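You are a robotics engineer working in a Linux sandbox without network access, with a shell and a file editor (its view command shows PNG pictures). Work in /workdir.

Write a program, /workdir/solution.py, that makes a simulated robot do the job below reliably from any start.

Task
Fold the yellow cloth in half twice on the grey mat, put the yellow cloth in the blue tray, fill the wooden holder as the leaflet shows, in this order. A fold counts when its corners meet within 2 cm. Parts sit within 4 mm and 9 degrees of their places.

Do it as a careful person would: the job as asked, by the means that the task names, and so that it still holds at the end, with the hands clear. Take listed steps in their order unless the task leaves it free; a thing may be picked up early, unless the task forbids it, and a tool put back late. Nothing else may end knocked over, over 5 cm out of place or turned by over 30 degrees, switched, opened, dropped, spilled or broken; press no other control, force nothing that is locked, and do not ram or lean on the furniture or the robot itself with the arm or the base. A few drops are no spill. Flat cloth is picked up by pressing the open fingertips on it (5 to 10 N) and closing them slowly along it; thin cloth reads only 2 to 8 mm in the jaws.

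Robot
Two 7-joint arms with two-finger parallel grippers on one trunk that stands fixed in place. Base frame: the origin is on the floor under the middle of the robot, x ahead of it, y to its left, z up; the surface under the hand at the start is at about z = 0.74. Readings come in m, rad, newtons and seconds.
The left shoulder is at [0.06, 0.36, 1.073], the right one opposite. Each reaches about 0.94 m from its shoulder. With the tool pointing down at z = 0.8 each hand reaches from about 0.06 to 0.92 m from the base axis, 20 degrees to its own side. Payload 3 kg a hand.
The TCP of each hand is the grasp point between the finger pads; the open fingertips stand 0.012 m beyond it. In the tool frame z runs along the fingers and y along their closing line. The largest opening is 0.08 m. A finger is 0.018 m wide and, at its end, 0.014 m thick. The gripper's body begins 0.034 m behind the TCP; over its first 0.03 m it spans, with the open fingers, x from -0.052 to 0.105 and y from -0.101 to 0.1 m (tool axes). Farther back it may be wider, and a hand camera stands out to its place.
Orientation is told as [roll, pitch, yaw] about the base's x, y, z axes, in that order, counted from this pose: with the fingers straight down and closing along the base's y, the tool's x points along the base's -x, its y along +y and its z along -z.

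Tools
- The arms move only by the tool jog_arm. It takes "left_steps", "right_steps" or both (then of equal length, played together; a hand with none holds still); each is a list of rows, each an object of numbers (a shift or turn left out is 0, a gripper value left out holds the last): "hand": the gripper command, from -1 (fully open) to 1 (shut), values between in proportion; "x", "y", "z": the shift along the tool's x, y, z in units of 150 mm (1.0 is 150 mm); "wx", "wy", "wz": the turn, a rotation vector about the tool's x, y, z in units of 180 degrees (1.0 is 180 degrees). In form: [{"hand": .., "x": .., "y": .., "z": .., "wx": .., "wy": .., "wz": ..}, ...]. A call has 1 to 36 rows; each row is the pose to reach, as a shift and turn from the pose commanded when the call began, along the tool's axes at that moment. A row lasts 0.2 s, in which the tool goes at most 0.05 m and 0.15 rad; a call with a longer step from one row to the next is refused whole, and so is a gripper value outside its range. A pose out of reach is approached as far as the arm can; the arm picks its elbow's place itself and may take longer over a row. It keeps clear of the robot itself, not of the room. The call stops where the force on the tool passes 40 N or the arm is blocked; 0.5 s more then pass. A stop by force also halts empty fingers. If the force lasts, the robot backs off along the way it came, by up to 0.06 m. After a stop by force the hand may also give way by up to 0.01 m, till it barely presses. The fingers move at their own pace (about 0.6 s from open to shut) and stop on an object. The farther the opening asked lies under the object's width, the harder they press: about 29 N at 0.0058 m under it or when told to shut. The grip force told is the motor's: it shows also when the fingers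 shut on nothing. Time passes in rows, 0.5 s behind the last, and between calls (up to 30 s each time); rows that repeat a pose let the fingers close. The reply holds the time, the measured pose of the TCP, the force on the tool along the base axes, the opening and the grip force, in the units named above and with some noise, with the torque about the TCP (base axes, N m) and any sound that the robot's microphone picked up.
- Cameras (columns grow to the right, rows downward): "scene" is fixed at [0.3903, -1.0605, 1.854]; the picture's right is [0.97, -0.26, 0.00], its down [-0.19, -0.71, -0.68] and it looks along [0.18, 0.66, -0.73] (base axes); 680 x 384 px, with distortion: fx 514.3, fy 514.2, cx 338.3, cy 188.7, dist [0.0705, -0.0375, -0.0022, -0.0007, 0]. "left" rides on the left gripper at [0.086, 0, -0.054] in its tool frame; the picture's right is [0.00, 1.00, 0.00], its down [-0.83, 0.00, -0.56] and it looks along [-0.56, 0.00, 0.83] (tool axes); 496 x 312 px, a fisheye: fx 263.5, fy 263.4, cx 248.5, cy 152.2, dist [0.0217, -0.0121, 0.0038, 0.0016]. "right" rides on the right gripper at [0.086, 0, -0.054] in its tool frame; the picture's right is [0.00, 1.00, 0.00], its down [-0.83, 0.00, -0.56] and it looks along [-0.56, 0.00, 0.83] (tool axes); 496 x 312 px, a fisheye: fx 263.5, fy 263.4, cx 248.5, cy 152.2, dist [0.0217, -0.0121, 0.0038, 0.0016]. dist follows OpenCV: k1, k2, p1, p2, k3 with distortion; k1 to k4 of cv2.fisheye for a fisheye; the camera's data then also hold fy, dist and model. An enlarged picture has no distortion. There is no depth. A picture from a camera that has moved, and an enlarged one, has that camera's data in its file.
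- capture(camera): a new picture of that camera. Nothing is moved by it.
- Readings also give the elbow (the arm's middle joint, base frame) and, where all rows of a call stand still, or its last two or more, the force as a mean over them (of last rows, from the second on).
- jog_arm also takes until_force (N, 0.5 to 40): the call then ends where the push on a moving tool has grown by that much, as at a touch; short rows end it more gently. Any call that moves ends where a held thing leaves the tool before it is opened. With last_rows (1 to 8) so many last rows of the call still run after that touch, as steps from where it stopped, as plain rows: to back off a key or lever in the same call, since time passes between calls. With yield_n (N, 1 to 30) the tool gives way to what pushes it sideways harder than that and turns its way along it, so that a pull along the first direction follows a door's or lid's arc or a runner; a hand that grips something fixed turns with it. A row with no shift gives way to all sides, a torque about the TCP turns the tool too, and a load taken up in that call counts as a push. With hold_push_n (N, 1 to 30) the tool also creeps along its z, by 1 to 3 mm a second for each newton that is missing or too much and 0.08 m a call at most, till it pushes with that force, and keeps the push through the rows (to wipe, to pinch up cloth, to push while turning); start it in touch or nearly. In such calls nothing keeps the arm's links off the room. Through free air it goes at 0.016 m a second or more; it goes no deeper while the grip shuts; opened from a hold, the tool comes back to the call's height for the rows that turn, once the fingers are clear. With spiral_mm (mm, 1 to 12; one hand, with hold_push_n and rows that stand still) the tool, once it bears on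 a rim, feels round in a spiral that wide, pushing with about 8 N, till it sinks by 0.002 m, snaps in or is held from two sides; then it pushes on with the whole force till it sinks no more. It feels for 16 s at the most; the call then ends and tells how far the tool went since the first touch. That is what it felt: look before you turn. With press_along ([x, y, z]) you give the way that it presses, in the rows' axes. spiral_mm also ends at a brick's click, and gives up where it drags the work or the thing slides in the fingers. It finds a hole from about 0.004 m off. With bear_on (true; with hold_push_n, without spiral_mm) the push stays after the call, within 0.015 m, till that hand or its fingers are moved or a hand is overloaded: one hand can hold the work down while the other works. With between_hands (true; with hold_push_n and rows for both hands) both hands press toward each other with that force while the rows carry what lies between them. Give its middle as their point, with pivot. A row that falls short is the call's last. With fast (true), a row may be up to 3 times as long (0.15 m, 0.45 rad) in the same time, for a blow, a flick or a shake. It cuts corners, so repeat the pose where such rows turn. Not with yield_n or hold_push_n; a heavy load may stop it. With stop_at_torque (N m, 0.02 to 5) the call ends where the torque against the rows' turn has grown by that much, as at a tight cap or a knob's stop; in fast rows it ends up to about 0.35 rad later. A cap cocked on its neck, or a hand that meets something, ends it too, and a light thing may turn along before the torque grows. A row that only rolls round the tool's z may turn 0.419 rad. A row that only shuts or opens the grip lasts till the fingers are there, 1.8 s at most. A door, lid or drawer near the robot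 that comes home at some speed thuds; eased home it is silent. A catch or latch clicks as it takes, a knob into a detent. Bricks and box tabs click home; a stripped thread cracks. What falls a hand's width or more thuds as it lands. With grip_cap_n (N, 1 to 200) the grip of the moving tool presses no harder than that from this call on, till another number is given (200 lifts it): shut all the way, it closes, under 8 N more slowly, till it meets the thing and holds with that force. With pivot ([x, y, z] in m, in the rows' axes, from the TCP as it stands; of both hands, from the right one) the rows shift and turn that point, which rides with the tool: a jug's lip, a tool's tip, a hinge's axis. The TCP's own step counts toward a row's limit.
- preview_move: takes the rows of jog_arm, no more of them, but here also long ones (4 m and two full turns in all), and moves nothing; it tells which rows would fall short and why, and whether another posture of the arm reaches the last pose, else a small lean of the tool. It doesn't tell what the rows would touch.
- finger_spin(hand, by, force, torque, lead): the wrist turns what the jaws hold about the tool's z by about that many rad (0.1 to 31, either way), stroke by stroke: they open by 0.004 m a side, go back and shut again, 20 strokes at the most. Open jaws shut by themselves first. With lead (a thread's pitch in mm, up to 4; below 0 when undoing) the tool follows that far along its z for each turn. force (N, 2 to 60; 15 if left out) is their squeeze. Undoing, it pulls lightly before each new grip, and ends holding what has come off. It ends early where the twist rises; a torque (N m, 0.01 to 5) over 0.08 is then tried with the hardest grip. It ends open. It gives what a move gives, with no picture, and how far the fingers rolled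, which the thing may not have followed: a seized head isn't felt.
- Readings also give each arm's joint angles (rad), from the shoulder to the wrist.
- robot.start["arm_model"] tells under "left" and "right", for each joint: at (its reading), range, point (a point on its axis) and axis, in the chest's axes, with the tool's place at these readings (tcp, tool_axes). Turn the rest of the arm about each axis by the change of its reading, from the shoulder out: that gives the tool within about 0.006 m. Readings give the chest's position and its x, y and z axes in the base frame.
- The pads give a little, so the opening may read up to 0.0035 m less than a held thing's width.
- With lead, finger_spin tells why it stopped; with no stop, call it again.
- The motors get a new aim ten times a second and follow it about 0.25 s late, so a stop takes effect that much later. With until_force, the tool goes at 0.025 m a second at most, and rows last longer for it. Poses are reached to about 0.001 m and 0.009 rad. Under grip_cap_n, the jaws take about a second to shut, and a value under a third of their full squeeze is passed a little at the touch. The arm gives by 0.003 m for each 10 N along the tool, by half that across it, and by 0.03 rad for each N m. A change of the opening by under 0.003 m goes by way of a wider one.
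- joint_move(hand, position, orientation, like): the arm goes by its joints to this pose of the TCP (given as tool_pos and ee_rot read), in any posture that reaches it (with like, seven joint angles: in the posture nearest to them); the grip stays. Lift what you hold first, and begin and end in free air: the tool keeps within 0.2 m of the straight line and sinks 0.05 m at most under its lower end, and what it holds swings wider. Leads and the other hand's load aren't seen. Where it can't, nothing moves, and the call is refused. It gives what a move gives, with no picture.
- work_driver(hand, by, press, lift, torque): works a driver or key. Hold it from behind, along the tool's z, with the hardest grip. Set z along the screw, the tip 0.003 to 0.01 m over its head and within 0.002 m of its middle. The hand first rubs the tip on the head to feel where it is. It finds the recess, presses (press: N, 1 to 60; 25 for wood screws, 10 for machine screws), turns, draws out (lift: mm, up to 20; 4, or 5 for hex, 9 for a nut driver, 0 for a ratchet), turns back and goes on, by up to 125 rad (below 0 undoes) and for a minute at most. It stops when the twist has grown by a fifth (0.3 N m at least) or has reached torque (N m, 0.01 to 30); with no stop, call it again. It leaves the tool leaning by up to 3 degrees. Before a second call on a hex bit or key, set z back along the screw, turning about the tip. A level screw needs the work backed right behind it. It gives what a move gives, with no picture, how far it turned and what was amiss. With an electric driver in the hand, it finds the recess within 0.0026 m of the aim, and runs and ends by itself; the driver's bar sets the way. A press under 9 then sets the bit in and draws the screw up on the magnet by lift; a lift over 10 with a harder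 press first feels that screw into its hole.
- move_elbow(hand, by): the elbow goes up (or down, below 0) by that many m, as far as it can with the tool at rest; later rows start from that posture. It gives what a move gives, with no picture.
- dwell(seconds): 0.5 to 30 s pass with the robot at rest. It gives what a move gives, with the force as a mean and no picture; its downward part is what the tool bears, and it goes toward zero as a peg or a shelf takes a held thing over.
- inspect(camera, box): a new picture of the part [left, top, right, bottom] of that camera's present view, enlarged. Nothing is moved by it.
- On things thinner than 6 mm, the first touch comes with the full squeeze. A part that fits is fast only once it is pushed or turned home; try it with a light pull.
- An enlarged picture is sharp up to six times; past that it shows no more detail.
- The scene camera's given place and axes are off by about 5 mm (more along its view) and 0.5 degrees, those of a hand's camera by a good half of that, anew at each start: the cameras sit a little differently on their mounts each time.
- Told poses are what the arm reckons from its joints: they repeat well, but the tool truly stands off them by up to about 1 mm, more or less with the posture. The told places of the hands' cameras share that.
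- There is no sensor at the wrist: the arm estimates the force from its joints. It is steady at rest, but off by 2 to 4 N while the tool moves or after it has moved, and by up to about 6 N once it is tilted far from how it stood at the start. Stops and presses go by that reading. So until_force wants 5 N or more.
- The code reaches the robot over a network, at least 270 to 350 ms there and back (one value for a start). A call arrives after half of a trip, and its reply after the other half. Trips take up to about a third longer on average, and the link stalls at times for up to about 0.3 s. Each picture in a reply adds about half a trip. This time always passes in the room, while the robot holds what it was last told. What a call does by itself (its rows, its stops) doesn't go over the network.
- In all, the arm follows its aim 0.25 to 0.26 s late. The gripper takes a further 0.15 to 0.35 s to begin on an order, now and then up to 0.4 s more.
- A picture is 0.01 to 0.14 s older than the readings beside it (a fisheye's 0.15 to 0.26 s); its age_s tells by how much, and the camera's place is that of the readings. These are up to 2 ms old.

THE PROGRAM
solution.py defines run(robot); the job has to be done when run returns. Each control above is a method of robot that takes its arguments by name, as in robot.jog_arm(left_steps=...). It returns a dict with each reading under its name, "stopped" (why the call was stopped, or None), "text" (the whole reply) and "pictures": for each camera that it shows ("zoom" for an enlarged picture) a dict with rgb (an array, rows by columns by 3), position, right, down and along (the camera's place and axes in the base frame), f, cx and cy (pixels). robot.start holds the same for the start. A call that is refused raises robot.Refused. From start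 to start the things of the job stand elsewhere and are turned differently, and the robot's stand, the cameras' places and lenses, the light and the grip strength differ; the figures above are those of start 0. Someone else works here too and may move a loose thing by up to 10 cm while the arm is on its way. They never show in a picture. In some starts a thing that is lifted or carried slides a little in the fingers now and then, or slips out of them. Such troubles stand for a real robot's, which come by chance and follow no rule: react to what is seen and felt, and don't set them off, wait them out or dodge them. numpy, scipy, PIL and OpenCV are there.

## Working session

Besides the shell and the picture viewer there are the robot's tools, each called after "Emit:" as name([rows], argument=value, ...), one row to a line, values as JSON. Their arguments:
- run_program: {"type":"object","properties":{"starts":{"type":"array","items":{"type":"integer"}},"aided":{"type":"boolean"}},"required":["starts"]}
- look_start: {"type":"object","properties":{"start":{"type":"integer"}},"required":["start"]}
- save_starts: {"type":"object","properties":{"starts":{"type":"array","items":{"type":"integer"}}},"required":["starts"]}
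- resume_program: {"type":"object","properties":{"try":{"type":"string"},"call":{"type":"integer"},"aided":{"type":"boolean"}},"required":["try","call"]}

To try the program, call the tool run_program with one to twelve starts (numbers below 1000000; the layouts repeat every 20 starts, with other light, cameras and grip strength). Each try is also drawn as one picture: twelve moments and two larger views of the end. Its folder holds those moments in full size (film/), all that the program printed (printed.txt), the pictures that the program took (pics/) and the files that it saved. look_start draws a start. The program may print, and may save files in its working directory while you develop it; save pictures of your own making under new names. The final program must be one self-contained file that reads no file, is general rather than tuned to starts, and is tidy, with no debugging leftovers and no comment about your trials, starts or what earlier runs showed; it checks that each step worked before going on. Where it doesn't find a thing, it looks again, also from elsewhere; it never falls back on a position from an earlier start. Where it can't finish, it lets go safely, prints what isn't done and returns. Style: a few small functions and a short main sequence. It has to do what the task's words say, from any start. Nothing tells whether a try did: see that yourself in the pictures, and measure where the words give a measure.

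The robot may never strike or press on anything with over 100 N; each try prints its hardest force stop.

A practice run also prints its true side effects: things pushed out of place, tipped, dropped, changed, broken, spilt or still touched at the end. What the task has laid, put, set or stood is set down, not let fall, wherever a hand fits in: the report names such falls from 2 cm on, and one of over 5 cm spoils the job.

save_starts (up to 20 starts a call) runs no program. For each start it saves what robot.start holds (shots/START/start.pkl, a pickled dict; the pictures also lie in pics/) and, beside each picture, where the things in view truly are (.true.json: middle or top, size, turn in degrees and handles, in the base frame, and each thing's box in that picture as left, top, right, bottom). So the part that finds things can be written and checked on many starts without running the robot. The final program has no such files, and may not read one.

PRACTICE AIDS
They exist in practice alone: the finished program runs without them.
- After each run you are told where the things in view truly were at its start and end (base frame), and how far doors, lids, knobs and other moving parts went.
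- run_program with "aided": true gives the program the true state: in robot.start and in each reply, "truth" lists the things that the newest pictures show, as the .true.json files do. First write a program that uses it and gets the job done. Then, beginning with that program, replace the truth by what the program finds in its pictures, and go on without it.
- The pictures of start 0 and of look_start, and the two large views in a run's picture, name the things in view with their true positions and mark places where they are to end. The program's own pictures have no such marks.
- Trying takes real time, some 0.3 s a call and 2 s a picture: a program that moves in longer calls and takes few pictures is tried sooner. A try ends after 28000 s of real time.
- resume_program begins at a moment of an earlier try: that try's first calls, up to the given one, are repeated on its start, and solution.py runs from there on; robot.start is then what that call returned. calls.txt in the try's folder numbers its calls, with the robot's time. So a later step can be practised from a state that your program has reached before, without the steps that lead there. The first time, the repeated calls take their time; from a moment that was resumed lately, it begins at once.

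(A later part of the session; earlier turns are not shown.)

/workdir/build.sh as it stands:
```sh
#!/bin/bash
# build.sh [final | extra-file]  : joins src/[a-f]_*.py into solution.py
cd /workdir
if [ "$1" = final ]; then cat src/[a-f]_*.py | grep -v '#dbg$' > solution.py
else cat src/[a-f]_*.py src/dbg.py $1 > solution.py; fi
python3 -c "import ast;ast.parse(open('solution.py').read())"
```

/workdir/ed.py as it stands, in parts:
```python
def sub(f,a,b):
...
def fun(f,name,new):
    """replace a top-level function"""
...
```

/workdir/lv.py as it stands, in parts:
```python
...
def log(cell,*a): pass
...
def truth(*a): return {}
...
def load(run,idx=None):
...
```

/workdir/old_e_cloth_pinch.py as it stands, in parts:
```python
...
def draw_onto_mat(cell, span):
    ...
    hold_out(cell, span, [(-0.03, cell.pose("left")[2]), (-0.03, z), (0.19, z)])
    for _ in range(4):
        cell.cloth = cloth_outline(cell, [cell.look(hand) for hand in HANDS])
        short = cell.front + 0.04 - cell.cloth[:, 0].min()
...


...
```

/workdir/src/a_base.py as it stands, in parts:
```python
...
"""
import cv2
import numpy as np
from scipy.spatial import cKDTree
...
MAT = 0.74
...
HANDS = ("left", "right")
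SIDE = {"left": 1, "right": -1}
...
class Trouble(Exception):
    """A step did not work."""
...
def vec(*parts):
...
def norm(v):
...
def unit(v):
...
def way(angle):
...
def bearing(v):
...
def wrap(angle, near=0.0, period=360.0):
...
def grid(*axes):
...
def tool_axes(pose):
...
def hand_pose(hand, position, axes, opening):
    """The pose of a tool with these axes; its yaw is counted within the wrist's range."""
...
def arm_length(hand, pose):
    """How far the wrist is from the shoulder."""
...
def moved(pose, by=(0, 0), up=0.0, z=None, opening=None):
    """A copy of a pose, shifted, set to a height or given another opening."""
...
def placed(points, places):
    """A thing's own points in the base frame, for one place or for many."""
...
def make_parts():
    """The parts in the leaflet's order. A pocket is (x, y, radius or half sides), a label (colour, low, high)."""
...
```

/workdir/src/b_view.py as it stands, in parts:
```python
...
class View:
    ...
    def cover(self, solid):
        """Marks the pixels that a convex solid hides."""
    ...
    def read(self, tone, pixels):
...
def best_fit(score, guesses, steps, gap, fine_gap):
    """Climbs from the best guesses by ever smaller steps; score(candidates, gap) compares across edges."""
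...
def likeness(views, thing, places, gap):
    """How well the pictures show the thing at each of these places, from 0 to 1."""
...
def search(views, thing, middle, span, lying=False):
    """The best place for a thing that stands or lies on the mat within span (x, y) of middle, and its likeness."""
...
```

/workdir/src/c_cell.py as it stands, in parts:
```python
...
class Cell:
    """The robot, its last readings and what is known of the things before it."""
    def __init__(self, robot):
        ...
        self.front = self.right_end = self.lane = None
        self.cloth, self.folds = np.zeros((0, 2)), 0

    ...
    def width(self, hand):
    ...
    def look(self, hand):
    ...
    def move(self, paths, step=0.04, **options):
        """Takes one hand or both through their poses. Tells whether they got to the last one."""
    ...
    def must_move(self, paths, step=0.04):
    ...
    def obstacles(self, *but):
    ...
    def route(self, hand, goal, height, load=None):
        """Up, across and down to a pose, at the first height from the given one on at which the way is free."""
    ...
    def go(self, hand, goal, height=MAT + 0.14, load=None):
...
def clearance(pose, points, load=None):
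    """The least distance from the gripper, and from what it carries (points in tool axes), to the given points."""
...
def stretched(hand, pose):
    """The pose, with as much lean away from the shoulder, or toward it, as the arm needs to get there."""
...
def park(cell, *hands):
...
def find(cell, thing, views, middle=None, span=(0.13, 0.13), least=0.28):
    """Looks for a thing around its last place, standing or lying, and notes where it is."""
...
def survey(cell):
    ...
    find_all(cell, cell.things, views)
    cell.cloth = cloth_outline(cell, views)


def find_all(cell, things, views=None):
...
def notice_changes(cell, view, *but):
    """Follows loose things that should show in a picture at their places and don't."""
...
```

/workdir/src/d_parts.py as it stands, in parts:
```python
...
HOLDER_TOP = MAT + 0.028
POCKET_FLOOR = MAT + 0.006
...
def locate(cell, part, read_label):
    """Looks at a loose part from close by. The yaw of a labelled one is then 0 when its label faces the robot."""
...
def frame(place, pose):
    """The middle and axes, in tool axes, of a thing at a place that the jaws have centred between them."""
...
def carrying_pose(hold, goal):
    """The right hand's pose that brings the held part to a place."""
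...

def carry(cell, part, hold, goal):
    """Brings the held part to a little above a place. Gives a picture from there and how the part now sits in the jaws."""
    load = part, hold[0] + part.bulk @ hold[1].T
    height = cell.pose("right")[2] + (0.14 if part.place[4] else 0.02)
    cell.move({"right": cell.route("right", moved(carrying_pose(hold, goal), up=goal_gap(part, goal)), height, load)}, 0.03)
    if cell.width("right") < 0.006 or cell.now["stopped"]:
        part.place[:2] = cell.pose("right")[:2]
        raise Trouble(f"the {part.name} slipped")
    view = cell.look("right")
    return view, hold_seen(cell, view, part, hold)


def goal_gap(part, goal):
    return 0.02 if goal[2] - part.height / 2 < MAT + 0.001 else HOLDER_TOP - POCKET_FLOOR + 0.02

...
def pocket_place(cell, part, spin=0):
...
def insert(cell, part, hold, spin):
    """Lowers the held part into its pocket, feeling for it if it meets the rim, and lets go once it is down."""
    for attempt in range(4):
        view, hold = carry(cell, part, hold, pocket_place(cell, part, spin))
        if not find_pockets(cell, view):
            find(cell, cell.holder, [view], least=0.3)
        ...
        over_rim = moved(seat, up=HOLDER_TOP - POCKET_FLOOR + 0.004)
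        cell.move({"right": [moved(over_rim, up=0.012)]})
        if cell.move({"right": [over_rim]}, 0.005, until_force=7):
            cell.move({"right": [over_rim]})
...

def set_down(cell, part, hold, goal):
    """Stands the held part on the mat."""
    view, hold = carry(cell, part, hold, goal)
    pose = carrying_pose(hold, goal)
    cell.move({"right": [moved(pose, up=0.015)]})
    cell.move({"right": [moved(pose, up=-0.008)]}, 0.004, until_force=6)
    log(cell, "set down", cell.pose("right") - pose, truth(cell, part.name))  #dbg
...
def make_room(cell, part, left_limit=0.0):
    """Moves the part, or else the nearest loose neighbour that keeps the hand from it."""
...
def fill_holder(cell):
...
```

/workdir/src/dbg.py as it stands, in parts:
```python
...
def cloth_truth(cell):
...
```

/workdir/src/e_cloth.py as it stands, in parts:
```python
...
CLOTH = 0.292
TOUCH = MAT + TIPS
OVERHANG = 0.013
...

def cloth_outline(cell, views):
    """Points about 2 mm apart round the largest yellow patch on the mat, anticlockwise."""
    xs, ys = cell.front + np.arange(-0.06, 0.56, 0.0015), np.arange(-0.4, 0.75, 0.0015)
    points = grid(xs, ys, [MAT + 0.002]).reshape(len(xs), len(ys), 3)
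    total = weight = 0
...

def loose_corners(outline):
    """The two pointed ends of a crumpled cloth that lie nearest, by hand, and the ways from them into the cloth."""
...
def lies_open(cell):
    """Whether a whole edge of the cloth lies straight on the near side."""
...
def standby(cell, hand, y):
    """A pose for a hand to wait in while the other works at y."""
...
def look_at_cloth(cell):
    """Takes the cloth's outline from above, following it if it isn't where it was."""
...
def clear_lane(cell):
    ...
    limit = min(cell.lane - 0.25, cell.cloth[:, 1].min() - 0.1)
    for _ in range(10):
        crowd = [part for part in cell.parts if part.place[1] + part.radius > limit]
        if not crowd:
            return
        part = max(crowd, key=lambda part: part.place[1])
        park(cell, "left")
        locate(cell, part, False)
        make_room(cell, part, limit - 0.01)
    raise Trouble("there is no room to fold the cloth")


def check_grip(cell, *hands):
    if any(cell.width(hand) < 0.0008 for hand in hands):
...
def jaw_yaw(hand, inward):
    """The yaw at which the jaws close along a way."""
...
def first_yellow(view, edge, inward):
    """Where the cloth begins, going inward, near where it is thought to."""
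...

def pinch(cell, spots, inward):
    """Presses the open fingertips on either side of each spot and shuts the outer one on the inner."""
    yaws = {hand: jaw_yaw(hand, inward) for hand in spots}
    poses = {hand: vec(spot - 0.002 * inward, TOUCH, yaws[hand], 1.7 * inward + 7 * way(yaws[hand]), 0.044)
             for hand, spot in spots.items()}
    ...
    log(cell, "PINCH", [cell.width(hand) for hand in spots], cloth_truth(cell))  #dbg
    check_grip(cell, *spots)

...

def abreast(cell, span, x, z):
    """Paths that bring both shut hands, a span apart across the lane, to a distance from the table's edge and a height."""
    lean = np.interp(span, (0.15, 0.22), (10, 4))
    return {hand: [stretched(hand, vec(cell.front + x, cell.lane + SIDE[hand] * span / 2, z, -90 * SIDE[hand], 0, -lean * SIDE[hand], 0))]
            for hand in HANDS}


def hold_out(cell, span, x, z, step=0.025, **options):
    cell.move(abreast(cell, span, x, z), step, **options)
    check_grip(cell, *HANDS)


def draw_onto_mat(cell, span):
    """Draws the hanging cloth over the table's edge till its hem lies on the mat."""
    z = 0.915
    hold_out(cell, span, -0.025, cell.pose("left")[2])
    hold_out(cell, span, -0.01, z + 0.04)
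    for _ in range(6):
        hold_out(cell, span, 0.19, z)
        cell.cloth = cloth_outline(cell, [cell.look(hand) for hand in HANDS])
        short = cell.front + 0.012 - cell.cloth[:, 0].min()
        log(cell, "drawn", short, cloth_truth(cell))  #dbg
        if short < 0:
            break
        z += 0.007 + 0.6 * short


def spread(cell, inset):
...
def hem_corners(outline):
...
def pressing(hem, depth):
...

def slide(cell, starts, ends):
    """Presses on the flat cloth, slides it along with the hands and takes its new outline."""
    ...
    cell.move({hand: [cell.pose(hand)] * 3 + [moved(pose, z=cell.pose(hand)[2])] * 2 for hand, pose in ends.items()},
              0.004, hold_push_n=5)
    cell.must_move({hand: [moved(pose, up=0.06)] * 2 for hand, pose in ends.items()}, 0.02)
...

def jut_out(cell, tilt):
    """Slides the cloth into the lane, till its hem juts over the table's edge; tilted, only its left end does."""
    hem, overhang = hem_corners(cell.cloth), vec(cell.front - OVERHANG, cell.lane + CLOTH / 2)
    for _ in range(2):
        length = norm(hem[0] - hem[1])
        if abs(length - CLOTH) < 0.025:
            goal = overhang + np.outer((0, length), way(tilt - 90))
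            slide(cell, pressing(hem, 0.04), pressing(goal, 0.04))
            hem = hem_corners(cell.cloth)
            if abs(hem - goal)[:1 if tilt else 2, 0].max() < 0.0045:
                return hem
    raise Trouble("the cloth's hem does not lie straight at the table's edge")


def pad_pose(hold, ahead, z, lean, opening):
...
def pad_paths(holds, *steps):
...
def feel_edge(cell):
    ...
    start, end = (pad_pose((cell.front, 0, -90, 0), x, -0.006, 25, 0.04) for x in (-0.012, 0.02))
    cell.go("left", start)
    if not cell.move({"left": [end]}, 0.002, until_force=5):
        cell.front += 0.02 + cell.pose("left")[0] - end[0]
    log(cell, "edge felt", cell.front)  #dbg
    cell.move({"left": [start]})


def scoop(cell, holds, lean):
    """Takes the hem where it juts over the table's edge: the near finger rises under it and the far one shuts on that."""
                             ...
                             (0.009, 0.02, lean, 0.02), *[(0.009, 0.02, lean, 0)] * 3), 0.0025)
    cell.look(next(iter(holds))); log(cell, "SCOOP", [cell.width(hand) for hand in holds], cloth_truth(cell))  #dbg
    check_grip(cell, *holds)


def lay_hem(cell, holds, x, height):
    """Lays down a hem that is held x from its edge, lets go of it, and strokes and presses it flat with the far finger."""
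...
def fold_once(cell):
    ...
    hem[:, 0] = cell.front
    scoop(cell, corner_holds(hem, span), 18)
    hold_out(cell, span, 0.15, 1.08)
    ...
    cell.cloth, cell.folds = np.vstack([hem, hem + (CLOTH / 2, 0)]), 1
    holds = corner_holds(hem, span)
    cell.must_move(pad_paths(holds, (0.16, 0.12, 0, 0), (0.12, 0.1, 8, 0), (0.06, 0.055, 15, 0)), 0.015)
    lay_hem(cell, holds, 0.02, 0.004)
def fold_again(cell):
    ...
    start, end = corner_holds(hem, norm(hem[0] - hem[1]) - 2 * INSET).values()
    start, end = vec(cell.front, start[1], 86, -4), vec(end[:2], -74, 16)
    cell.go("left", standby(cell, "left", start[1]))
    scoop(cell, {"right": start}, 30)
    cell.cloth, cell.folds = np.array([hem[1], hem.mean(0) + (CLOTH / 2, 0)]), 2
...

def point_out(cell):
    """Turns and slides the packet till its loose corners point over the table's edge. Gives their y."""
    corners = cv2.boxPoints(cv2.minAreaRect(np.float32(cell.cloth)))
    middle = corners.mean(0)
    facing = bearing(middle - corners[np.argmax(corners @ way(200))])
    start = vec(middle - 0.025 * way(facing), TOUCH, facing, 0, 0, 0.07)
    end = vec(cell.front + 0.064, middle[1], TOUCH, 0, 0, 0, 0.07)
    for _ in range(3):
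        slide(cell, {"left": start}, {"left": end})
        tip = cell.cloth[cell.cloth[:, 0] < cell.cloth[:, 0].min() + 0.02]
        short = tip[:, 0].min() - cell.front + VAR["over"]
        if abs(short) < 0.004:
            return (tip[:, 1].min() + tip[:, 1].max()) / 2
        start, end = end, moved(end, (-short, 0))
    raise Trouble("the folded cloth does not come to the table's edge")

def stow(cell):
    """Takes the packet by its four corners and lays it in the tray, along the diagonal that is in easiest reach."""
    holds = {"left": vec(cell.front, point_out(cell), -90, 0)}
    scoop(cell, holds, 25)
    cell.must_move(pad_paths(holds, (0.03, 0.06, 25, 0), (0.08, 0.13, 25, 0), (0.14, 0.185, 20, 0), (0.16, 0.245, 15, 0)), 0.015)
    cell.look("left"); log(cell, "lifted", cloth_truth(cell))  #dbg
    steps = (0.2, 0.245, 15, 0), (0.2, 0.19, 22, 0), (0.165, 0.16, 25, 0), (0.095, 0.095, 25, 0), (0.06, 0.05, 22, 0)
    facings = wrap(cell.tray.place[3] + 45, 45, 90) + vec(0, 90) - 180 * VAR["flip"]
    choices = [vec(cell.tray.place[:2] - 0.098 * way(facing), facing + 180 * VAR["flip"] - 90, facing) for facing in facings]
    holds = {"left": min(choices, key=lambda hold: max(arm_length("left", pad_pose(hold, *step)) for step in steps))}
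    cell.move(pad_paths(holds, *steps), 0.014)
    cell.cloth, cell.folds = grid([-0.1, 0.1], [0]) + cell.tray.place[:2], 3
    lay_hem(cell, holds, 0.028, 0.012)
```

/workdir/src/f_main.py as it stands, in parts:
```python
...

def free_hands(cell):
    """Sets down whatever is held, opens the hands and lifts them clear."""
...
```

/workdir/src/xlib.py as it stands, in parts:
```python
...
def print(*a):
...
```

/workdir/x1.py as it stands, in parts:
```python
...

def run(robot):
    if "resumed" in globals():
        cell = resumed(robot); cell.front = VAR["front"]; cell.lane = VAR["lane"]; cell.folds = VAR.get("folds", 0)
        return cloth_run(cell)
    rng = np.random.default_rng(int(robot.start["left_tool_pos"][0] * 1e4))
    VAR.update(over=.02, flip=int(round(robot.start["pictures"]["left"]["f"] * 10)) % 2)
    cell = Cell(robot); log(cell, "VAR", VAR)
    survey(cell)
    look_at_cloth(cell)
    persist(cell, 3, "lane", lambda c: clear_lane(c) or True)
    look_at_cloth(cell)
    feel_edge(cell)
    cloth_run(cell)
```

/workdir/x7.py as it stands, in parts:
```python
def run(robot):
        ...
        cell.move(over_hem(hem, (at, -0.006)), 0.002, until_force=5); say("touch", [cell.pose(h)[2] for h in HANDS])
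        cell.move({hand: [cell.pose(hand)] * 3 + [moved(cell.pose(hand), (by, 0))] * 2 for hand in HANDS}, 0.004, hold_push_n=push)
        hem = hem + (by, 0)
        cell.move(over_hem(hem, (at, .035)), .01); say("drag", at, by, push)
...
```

```bash
cd /workdir && cp src/e_cloth.py old_e_cloth_v4.py && cat > /tmp/p.py <<'E'
from ed import *
sub('e','def cloth_outline(cell, views):','def cloth_outline(cell, views, z=MAT + 0.002):')
sub('e','grid(xs, ys, [MAT + 0.002])','grid(xs, ys, [z])')
fun('e','loose_corners','''
def loose_ends(cell):
    """Two pointed ends on a crumpled cloth's near side, by hand, and the ways from them into the cloth; or None."""
    outline = cell.cloth
    before, after = (unit(np.roll(outline, k, 0) - outline) for k in (14, -14))
    pointed = np.minimum(wrap(bearing(after) - bearing(-before)), 100)
    inward = unit(before + after + unit(outline.mean(0) - outline))
    choices = []
    for turn in (0, 25, -25, 50, -50):
        picks = [np.argmax(outline @ way(180 + turn - 68 * SIDE[hand]) + 0.0006 * pointed) for hand in HANDS]
        left, right = outline[picks]
        facing = wrap(bearing(left - right) - 90)
        if 0.135 < norm(left - right) < 0.33 and abs(facing) < 60 and min(left[0], right[0]) > cell.front:
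            choices.append((max(((left - outline) @ way(facing)).max(), 0.04) + 0.0005 * abs(turn), picks))
    return [dict(zip(HANDS, points[min(choices)[1]])) for points in (outline, inward)] if choices else None
''')
fun('e','is_neat','''
def is_neat(outline, length, slack):
    """Whether an outline is a rectangle of this length, and half as wide as the cloth."""
    sides = np.sort(cv2.minAreaRect(np.float32(outline))[1])
    return (abs(sides - (CLOTH / 2 + 0.005, length + 0.011)).max() < slack
            and cv2.contourArea(np.float32(outline)) > (0.94 - 5 * slack) * sides.prod())
''')
fun('e','check_grip','''
def shut_hands(cell):
    return [hand for hand in HANDS if cell.opening[hand] < 0.005]


def check_grip(cell, least=0.0008):
    if any(cell.width(hand) < least for hand in shut_hands(cell)):
        raise Trouble("the cloth is not in the fingers")
''')
sub('e','def pinch(cell, spots, inward):','def pinch(cell, spots, inward, lean):')
sub('e','1.7 * inward + 7 * way','1.7 * inward + lean * way')
sub('e','check_grip(cell, *spots)','check_grip(cell)')
fun('e','release','''
def release(cell):
    """Opens the jaws and lifts them off the cloth."""
    poses = {hand: moved(cell.pose(hand), up=0.003, opening=0.04) for hand in shut_hands(cell)}
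    cell.move({hand: [pose] * 3 + [moved(pose, up=0.035)] for hand, pose in poses.items()}, 0.006)
''')
fun('e','abreast','''
def abreast(cell, span, x, z):
    """Paths that bring the shut hands, a span apart across the lane, to a distance from the table's edge and a height."""
    lean = np.interp(span, (0, 0.11, 0.22), (0, 15, 4))
    return {hand: [stretched(hand, vec(cell.front + x, cell.lane + SIDE[hand] * span / 2, z, -90 * SIDE[hand], 0, -lean * SIDE[hand], 0))]
            for hand in shut_hands(cell)}
''')
sub('e','''step, **options)
    check_grip(cell, *HANDS)''','''step, **options)
    check_grip(cell)''')
fun('e','draw_onto_mat','''
def draw_onto_mat(cell, span):
    """Draws the hanging cloth over the table's edge till its hem lies on the mat."""
    hands, z = shut_hands(cell), 0.915
    hold_out(cell, span, -0.025, cell.pose(hands[0])[2])
    hold_out(cell, span, -0.01, z + 0.04)
    for _ in range(10):
        hold_out(cell, span, 0.19, z)
        cell.cloth = cloth_outline(cell, [cell.look(hand) for hand in hands])
        short = cell.front + 0.012 - cell.cloth[:, 0].min()
        log(cell, "drawn", short, cloth_truth(cell))  #dbg
        if short < 0:
            break
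        z += 0.007 + 0.6 * short
''')
fun('e','spread','''
def lay_out(cell):
    """Lets the held cloth hang, pulls it taut if both hands have it, and lays it out on the mat."""
    hands, span = shut_hands(cell), 0
    if len(hands) == 2:
        hold_out(cell, min(0.16, norm((cell.pose("left") - cell.pose("right"))[:2])), 0.12, 1.1)
        hold_out(cell, 0.268, 0.12, 1.1, 0.003, until_force=9)
        span = cell.pose("left")[1] - cell.pose("right")[1] - 0.005
    else:
        idle = HANDS[hands[0] == "left"]
        cell.go(idle, standby(cell, idle, cell.lane))
        hold_out(cell, span, 0.12, 1.16)
    log(cell, "span", span, cloth_truth(cell))  #dbg
    draw_onto_mat(cell, span)
    reach, points = min(cell.cloth[:, 0].min() + 0.275, cell.front + 0.305, 0.84), cell.obstacles()
    while reach > cell.front + 0.22 and min(clearance(moved(pose, opening=0.04), points) for (pose,) in
                                            abreast(cell, span, reach - cell.front, TOUCH + 0.015).values()) < 0.006:
        reach -= 0.01
    hold_out(cell, span, reach - cell.front, TOUCH + 0.018)
    release(cell)
    cell.cloth, cell.folds = grid([cell.front, reach], [cell.lane]), 0


def spread(cell):
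    """Takes the cloth by two near ends and lays it out; by turns with all layers there and with the top one alone."""
    ends, ways = loose_ends(cell)
    chord = ends["left"] - ends["right"]
    inward, lean = way(bearing(chord) - 90), np.interp(norm(chord), (0.135, 0.16), (15, 7))
    deeper = 0.022 * (cell.folds > 0 or cell.history.count(spread) % 3 == 0)
    poses = {hand: vec(end, TOUCH, jaw_yaw(hand, inward), -lean * unit(chord) * SIDE[hand], 0.08) for hand, end in ends.items()}
    cell.must_move({hand: cell.route(hand, moved(pose, up=0.07), 0.9) for hand, pose in poses.items()})
    pinch(cell, {hand: first_yellow(cell.look(hand), ends[hand], ways[hand]) + 0.019 * ways[hand] + deeper * inward
                 for hand in HANDS}, inward, lean)
    lay_out(cell)


def gather(cell):
    """Takes the cloth up by one hand, wherever it lies, and lays it out."""
    spots = np.vstack([cell.cloth[::4] * (1 - k) + cell.cloth.mean(0) * k for k in (0.3, 0.5, 0.7, 0.9)])
    depths = np.array([cv2.pointPolygonTest(np.float32(cell.cloth), tuple(spot), True) for spot in spots])
    room = np.minimum(cKDTree(cell.obstacles(cell.tray)[:, :2]).query(spots)[0] - 0.04, spots[:, 0] - cell.front - 0.02)
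    spot = spots[np.argmax(np.minimum(depths, room).clip(max=0.04) - 0.05 * spots[:, 0])]
    cell.go("left", stretched("left", vec(spot, TOUCH + 0.09, -90, 0, 0, 0.044)), 0.9)
    pinch(cell, {"left": spot}, way(0), 0)
    cell.move({"left": [stretched("left", moved(cell.pose("left"), z=1.0))]}, 0.025)
    lay_out(cell)
''')
sub('e','''    poses = {hand: vec(spot - 0.002 * inward, TOUCH, yaws[hand], 1.7 * inward + lean * way(yaws[hand]), 0.044)
''','''    poses = {hand: stretched(hand, vec(spot - 0.002 * inward, TOUCH, yaws[hand], 1.7 * inward + lean * way(yaws[hand]), 0.044))
''')
sub('e','def slide(cell, starts, ends):','def slide(cell, starts, ends, push):')
sub('e','0.004, hold_push_n=5)','0.004, hold_push_n=push)\n    log(cell, "pressed", [round(cell.pose(hand)[2] - TOUCH, 4) for hand in ends])  #dbg')
fun('e','jut_out','''
def jut_out(cell, tilt):
    """Slides the cloth into the lane, till its hem juts over the table's edge; tilted, only its left end does."""
    hem = hem_corners(cell.cloth)
    for _ in range(3):
        length, droops = norm(hem[0] - hem[1]), hem[:, 0].min() < cell.front - OVERHANG - 0.008
        if abs(length - CLOTH) < 0.025:
            goal = vec(cell.front + (0.03 if droops else -OVERHANG), cell.lane + CLOTH / 2) + np.outer((0, length), way(tilt - 90))
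            slide(cell, pressing(hem, 0.04 + 0.02 * droops), pressing(goal, 0.04 + 0.02 * droops), 6)
            hem = hem_corners(cell.cloth)
            if abs(hem[:1 if tilt else 2, 0] - cell.front + OVERHANG).max() < 0.0045:
                return hem
    raise Trouble("the cloth's hem does not lie straight at the table's edge")
''')
sub('e','def scoop(cell, holds, lean):','def scoop(cell, holds, lean, thickness):')
sub('e','''"SCOOP", [cell.width(hand) for hand in holds], cloth_truth(cell))  #dbg
    check_grip(cell, *holds)''','''"SCOOP", [cell.width(hand) for hand in holds], cloth_truth(cell))  #dbg
    if min(cell.width(hand) for hand in holds) < thickness:
        cell.move(pad_paths(holds, (0.045, 0.012, lean, 0)), 0.008)
        release(cell)
        raise Trouble("the fingers did not get all of the hem")''')
sub('e','check_grip(cell, *holds)','check_grip(cell)')
sub('e','corner_holds(hem, span), 18)','corner_holds(hem, span), 18, 0.0008)')
sub('e','holds = corner_holds(hem, span)\n','holds = corner_holds(hem - (0, 0.002), span)\n')
sub('e','vec(end[:2], -74, 16)','vec(end[0], end[1] - 0.005, -74, 16)')
sub('e','{"right": start}, 30)','{"right": start}, 30, 0.0018)')
fun('e','point_out','''
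def point_out(cell):
    """Turns and slides the packet till its loose corners point over the table's edge. Gives their y."""
    for _ in range(5):
        corners = cv2.boxPoints(cv2.minAreaRect(np.float32(cell.cloth)))
        middle, tip = corners.mean(0), cell.cloth[cell.cloth[:, 0] < cell.cloth[:, 0].min() + 0.02]
        facing, short = bearing(middle - corners[np.argmax(corners @ way(200))]), tip[:, 0].min() - cell.front + 0.02
        if abs(facing) < 14 and abs(short) < 0.004:
            return (tip[:, 1].min() + tip[:, 1].max()) / 2
        start = vec(middle - 0.025 * way(facing), TOUCH, facing, 0, 0, 0.07)
        end = moved(start, (-short, 0)) if abs(facing) < 14 else vec(cell.front + 0.06, middle[1], TOUCH, 0, 0, 0, 0.07)
        slide(cell, {"left": start}, {"left": end}, 8)
    raise Trouble("the folded cloth does not come to the table's edge")
''')
fun('e','stow','''
def stow(cell):
    """Takes the packet by its four corners and lays it in the tray, along the diagonal that is in easiest reach."""
    holds = {"left": vec(cell.front, point_out(cell), -90, 0)}
    scoop(cell, holds, 25, 0.0032)
    cell.must_move(pad_paths(holds, (0.03, 0.06, 25, 0), (0.08, 0.13, 25, 0), (0.14, 0.185, 20, 0), (0.16, 0.245, 15, 0)), 0.015)
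    steps = (0.2, 0.245, 15, 0), (0.2, 0.19, 22, 0), (0.165, 0.16, 25, 0), (0.095, 0.095, 25, 0), (0.06, 0.05, 22, 0)
    for _ in range(3):
        tray = cell.tray.place
        choices = [vec(tray[:2] - 0.095 * way(facing), facing + 90, facing) for facing in wrap(tray[3] + 45, 45, 90) - vec(180, 90)]
        holds = {"left": min(choices, key=lambda hold: max(arm_length("left", pad_pose(hold, *step)) for step in steps))}
        cell.move(pad_paths(holds, steps[0]), 0.02)
        notice_changes(cell, cell.look("left"))
        if norm((cell.tray.place - tray)[:2]) < 0.01:
            break
    check_grip(cell)
    cell.move(pad_paths(holds, *steps), 0.014)
    cell.cloth = grid([-0.1, 0.1], [0]) + cell.tray.place[:2]
    lay_hem(cell, holds, 0.028, 0.012)


def lies_in_tray(cell, slack):
    """Looks from straight above whether the cloth lies neatly folded within the tray's walls."""
    cell.go("left", stretched("left", vec(cell.cloth.mean(0) - (0.01, 0.03), 1.01, -90, 0, 15, 0.08)))
    view = cell.look("left")
    find(cell, cell.tray, [view], span=(0.03, 0.03))
    outline = cloth_outline(cell, [view], MAT + 0.01)
    log(cell, "LOOK", np.round(cv2.minAreaRect(np.float32(outline))[1], 3), round(cv2.contourArea(np.float32(outline)), 4), cloth_truth(cell))  #dbg
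    inside = abs((outline - cell.tray.place[:2]) @ way(cell.tray.place[3] + vec(0, 90)).T).max() < 0.112
    return inside and is_neat(outline, CLOTH / 2, slack)


def work_cloth(cell):
    """Looks at the cloth and does what it needs next. Tells whether it lies folded in the tray."""
    look_at_cloth(cell)
    slack = 0.011 + 0.0007 * len(cell.history)
    if norm(cell.cloth.mean(0) - cell.tray.place[:2]) < 0.13:
        if cell.folds == 2 and lies_in_tray(cell, slack + 0.003):
            return True
        needs = {gather: True}
    else:
        needs = {stow: cell.folds == 2 and is_neat(cell.cloth, CLOTH / 2, slack),
                 fold_again: cell.folds and is_neat(cell.cloth, CLOTH, slack),
                 fold_once: lies_open(cell), spread: loose_ends(cell), gather: True}
    stale = [[step] * (4 if step is spread else 2) for step in needs if step is not gather]
    step = next(step for step in needs if needs[step] and not any(run[0] is step and cell.history[-len(run):] == run for run in stale))
    cell.history.append(step)
    log(cell, "STEP", step.__name__)  #dbg
    step(cell)
    return False
''')
sub('e','''    stale = [[step] * (4 if step is spread else 2) for step in needs if step is not gather]
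    step = next(step for step in needs if needs[step] and not any(run[0] is step and cell.history[-len(run):] == run for run in stale))
''','''    stuck = cell.history[-1:] if len(set(cell.history[-3:])) == 1 and len(cell.history) > 3 else []
    step = next((step for step in needs if needs[step] and step not in stuck), gather)
''')
sub('e','needs = {gather: True}','needs = {}')
sub('e',', gather: True}','}')
sub('e','''    for _ in range(10):
        crowd = [part for part in cell.parts if part.place[1] + part.radius > limit]
        if not crowd:
            return
        part = max(crowd, key=lambda part: part.place[1])
        park(cell, "left")
        locate(cell, part, False)
        make_room(cell, part, limit - 0.01)
    raise Trouble("there is no room to fold the cloth")''','''    part = max(cell.parts, key=lambda part: placed(part.bulk, part.place)[:, 1].max())
    if placed(part.bulk, part.place)[:, 1].max() < limit:
        return True
    park(cell, "left")
    locate(cell, part, False)
    return make_room(cell, part, limit - 0.01)''')
sub('c','self.cloth, self.folds = np.zeros((0, 2)), 0','self.cloth, self.folds, self.history = np.zeros((0, 2)), 0, []')
fun('f','free_hands','''
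def lift_off(cell, hand):
    """Opens a hand a little and raises it."""
    pose = moved(cell.pose(hand), opening=min(cell.width(hand) + 0.014, 0.08))
    cell.move({hand: [pose] * 3 + [stretched(hand, moved(pose, z=max(pose[2], MAT + 0.16)))]}, 0.03)


def free_hands(cell):
    """Sets down whatever is held, opens the hands and lifts them clear."""
    for hand in HANDS:
        if hand not in shut_hands(cell) or cell.width(hand) < 0.0008:
            lift_off(cell, hand)
    if any(cell.width(hand) < 0.007 for hand in shut_hands(cell)):
        with suppress(Trouble, cell.robot.Refused):
            lay_out(cell)
    for hand in shut_hands(cell):
        cell.move({hand: [moved(cell.pose(hand), (max(0, cell.front + 0.15 - cell.pose(hand)[0]), 0))]}, 0.01, until_force=8)
        cell.move({hand: [moved(cell.pose(hand), z=MAT + 0.03)]}, 0.01, until_force=6)
        lift_off(cell, hand)
''')
fun('f','run','''
def run(robot):
    cell = Cell(robot)
    try:
        persist(cell, 2, "the things of the job were not found", survey)
        persist(cell, 14, "there is no room to fold the cloth; the holder is not filled", clear_lane)
        persist(cell, 3, "the table's edge was not found; cloth and holder are left", feel_edge)
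        persist(cell, 24, "the cloth does not lie folded in the tray; the holder is not filled", work_cloth)
        fill_holder(cell)
    except (Trouble, robot.Refused) as trouble:
        print("Not done:", trouble)
        free_hands(cell)
    with suppress(Trouble, robot.Refused):
        park(cell, *HANDS)
''')
sub('a','import cv2\n','from contextlib import suppress\n\nimport cv2\n')
sub('c','    cell.cloth = cloth_outline(cell, views)\n','    cell.cloth = cloth_outline(cell, views)\n    return True\n')
sub('e','''    cell.go("left", start)
    if not cell.move({"left": [end]}, 0.002, until_force=5):
        cell.front += 0.02 + cell.pose("left")[0] - end[0]
    log(cell, "edge felt", cell.front)  #dbg
    cell.move({"left": [start]})''','''    goals = {"left": start, "right": standby(cell, "right", 0)}
    cell.must_move({hand: cell.route(hand, goal, 0.95) for hand, goal in goals.items()})
    cell.move({"left": [end]}, 0.002, until_force=5)
    beyond = 0.02 + cell.pose("left")[0] - end[0]
    log(cell, "edge felt", cell.front, beyond)  #dbg
    cell.move({"left": [start]})
    if -0.006 < beyond < 0.016:
        cell.front += beyond
        return True
    return False''')
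E
PYTHONPATH=. python3 /tmp/p.py && ./build.sh && paste <(grep -h "\] edges" runs/03[56]*/log.txt | awk '{print $4}') <(grep -h "edge felt" runs/03[56]*/log.txt | awk '{print $5}') | awk '{printf "%.4f ", $2-$1}'; cat > t20.py <<'E'
from lv import *
import types,os
old={}; exec(open('old_e_cloth_v4.py').read(),dict(globals()),old)
for d in sorted(glob.glob('runs/03[156]_*')):
    L=[l for l in open(d+'/log.txt') if 'LOOK' in l and float(l.split('open ')[1].split()[0])>.2 and int(l.split(' d ')[1].split()[0])>45]
    idx=sorted({int(l.split()[1][1:-1]) for l in L})
    if not idx: continue
    front=float([l for l in open(d+'/log.txt') if '] edges' in l][0].split()[3])
    o=[]
    for i,v in load(os.path.basename(d),idx).items():
        cell=types.SimpleNamespace(front=front,parts=make_parts()); cell.parts[0].place=vec(.5,-.7,.79,0,0,0)
        cell.cloth=cloth_outline(cell,[v]); a=old['loose_corners'](cell.cloth)[0]; b=loose_ends(cell)
        o.append('None' if b is None else '=' if all(norm(a[h]-b[0][h])<.002 for h in HANDS) else f'v{i} diff')
    print(d[-4:],*o,end=' | ')
E
python3 t20.py
```

```text
-0.0003 0.0018 0.0038 0.0058 0.0044 0.0021 0.0058 -0.0005 0.0038 0.0066 0.0019 0.0019 -0.0003 0.0040 0.0063 0.0016 0.0059 0.0040 0.0060 -0.0005 0.0041 0.0018 2120 = = = | 2121 = = = = | 2122 = = = = v40 diff | 2123 = = = = = | 2124 = = = = | 2125 = = = = = = | 2127 = = = = | 2130 = = = = | 2136 = = = = = | 2139 = = = = | 2140 = = = = | 2141 = = = = | 2143 = = = | 2144 = = = | 2145 = = = = | 2148 = = = = = | 2149 = = = = | 2150 = = = | 2152 = = = = | 2153 = = = = = = | 2156 = = = | 2159 = = = = | 2160 = = = = = | 2163 = = = = | 2164 = = = = | 2165 = = = = | 2167 = = = | 2168 = = = | 2169 = = = = | 2170 = = = = = | 2173 = = = = | 2176 = = = = | 
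```

```bash
cd /workdir && cat > /tmp/p.py <<'E'
from ed import *
fun('d','carry','''
def carry(cell, part, hold, goal):
    """Brings the held part to a little above a place. Gives a picture from there and the new hold, if it has slid."""
    pose = moved(carrying_pose(hold, goal), up=0.025 + (goal[2] - part.height / 2 > MAT + 0.001) * (HOLDER_TOP - POCKET_FLOOR))
    load = hold[0] + part.bulk @ hold[1].T
    load = part, np.vstack([load, load - 0.012 * tool_axes(pose)[2]])
    height = cell.pose("right")[2] + 0.14 if cell.pose("right")[2] < MAT + 0.04 else pose[2]
    cell.move({"right": cell.route("right", pose, height, load)}, 0.03)
    part.place[:2] = cell.pose("right")[:2]
    if cell.width("right") < 0.006 or cell.now["stopped"]:
        raise Trouble(f"the {part.name} slipped")
    view = cell.look("right")
    return view, slid_hold(cell, view, part, hold)
''')
fun('d','goal_gap','')
fun('d','hold_seen','''
def slid_hold(cell, view, part, hold):
    """The hold as the picture shows it, if the part has slid down or tipped between the pads; else None."""
    yaw = bearing(view.tool[:, 1]) - 90
    plane = Rotation.from_euler("z", yaw, degrees=True).as_matrix()
    axes, pivot = plane.T @ view.tool @ hold[1], view.tcp - (0, 0, 0.006)
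    arm = (view.tcp + view.tool @ hold[0] - pivot) @ plane

    def places(slides):
        middles = Rotation.from_euler("y", slides[:, 2:], degrees=True).apply(arm + slides[:, [0, 2, 1]] * (1, 0, -1))
        return np.c_[pivot + middles @ plane.T, slides[:, 2:] * (0, 1, 0) + (yaw, np.degrees(np.arcsin(axes[0, 2])), bearing(axes[:2, 0]))]

    def score(slides, gap):
        return likeness([view], part, places(slides), gap) - 15 * abs(slides[:, 0])

    slide, mark = best_fit(score, grid((-0.002, 0, 0.002), np.arange(0, 0.025, 0.002), range(-24, 25, 2)),
                           np.diag([0.001, 0.0015, 1.5]), 0.002, 0.0007)
    before = score(np.zeros((1, 3)), 0.001)[0]
    log(cell, "in hand", slide, round(before, 2), round(mark, 2), "width", cell.width("right"), "true", truth(cell, part.name).get("centre", np.nan) - places(np.zeros((1, 3)))[0, :3], truth(cell, part.name).get("tilt"))  #dbg
    view.cover(placed(part.bulk * 1.1, places(slide[None] * (mark > 0.33))[0]))
    if mark > max(0.33, 1.4 * before) and norm(slide / (0.0035, 0.005, 4)) > 1:
        return frame(places(slide[None])[0], hand_pose("right", view.tcp, view.tool, 0))
    return None
''')
sub('d','''        view, hold = carry(cell, part, hold, pocket_place(cell, part, spin))
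''','''        view, slid = carry(cell, part, hold, pocket_place(cell, part, spin))
        if slid:
            hold = slid
            break
''')
sub('d','for attempt in range(4):\n        view, slid','for _ in range(4):\n        view, slid')
sub('d','        cell.move({"right": [moved(over_rim, up=0.012)]})\n','        cell.move({"right": [moved(over_rim, up=0.02)]})\n')
sub('d','''    view, hold = carry(cell, part, hold, goal)
    pose = carrying_pose(hold, goal)
    cell.move({"right": [moved(pose, up=0.015)]})
''','''    pose = carrying_pose(carry(cell, part, hold, goal)[1] or hold, goal)
    cell.move({"right": [moved(pose, up=0.022)]})
''')
E
PYTHONPATH=. python3 /tmp/p.py && cat > t21.py <<'E'
from lv import *
import lv,types,re
names={.048:2,.0477:2,.0475:2}
for d in sorted(glob.glob('runs/0[123]?_*')):
    try: lines=open(d+'/log.txt').readlines()
    except: continue
    for k,l in enumerate(lines):
        if 'plan ' in l: name=re.search(r'plan (\D+) ',l)[1]
        if 'in hand' in l and 'nan' not in l:
            a=re.findall(r'\[([^\]]*)\]',l); diff=np.array(a[-1].split(),float); i=int(a[0].split('v')[1])
            v=load(d[5:],[i])[i]; part=[p for p in make_parts() if p.name==name][0]
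            if name not in v.T: continue
            place=vec(v.T[name]['centre']-diff,bearing(v.tool[:,1])-90,0,0)
            hold=frame(place,hand_pose('right',v.tcp,v.tool,0)); R=[]
            lv.log=lambda c,*a:R.append(a)
            r=slid_hold(types.SimpleNamespace(width=lambda h:0),v,part,hold)
            if r or norm(diff)>.0035 or R[0][3]<.33 and 'jar' not in name: print(d[5:],name,r is not None,R[0][1]*(1e3,1e3,1),R[0][2:4],'true',diff*1e3,v.T[name]['tilt'])
E
python3 t21.py
```

```text
016_start1021 cleaner bottle False [ 0.5057 -2.9862 -0.7982] (np.float64(0.01), np.float64(0.2)) true [-1.7 -0.9 -0.5] 0
016_start1021 deburring stone True [ 0.0566 17.7536 -0.6494] (np.float64(0.46), np.float64(0.77)) true [  3.    0.1 -19.7] 1
017_start2004 cleaner bottle False [ 0.0067 27.1986 -7.772 ] (np.float64(0.02), np.float64(0.09)) true [-0.2 -0.1 -0.3] 0
017_start2004 dusting brush False [ 0.     -1.0924 19.2129] (np.float64(0.02), np.float64(0.27)) true [-0.4  0.5  0.5] 1
017_start2005 deburring stone True [-0.0786  0.3859  5.4645] (np.float64(0.09), np.float64(0.6)) true [1.1 0.9 1.1] 5
017_start2013 cleaner bottle False [ 0.0172 -1.425  -0.0383] (np.float64(0.18), np.float64(0.29)) true [ 1.6 -0.9 -0.2] 1
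021_start2030 deburring stone True [ -0.153   23.9301 -15.715 ] (np.float64(0.01), np.float64(0.53)) true [ 10.5   4.1 -18.1] 17
022_start2044 deburring stone True [-0.0173 17.5    -4.315 ] (np.float64(0.23), np.float64(0.44)) true [ -2.9  -1.4 -18.4] 4
031_start2123 oil bottle False [0.     3.1889 0.7279] (np.float64(0.09), np.float64(0.41)) true [ 2.1 -3.7 -1. ] 0
036_start2165 deburring stone True [  0.      19.163  -21.6012] (np.float64(0.12), np.float64(0.34)) true [  3.5   2.1 -19. ] 8
```

```bash
cd /workdir; ./build.sh && python3 -m pyflakes solution.py 2>/dev/null | head; grep -n "VAR\[" src/[a-f]_*.py
```

```text
(no output)
```

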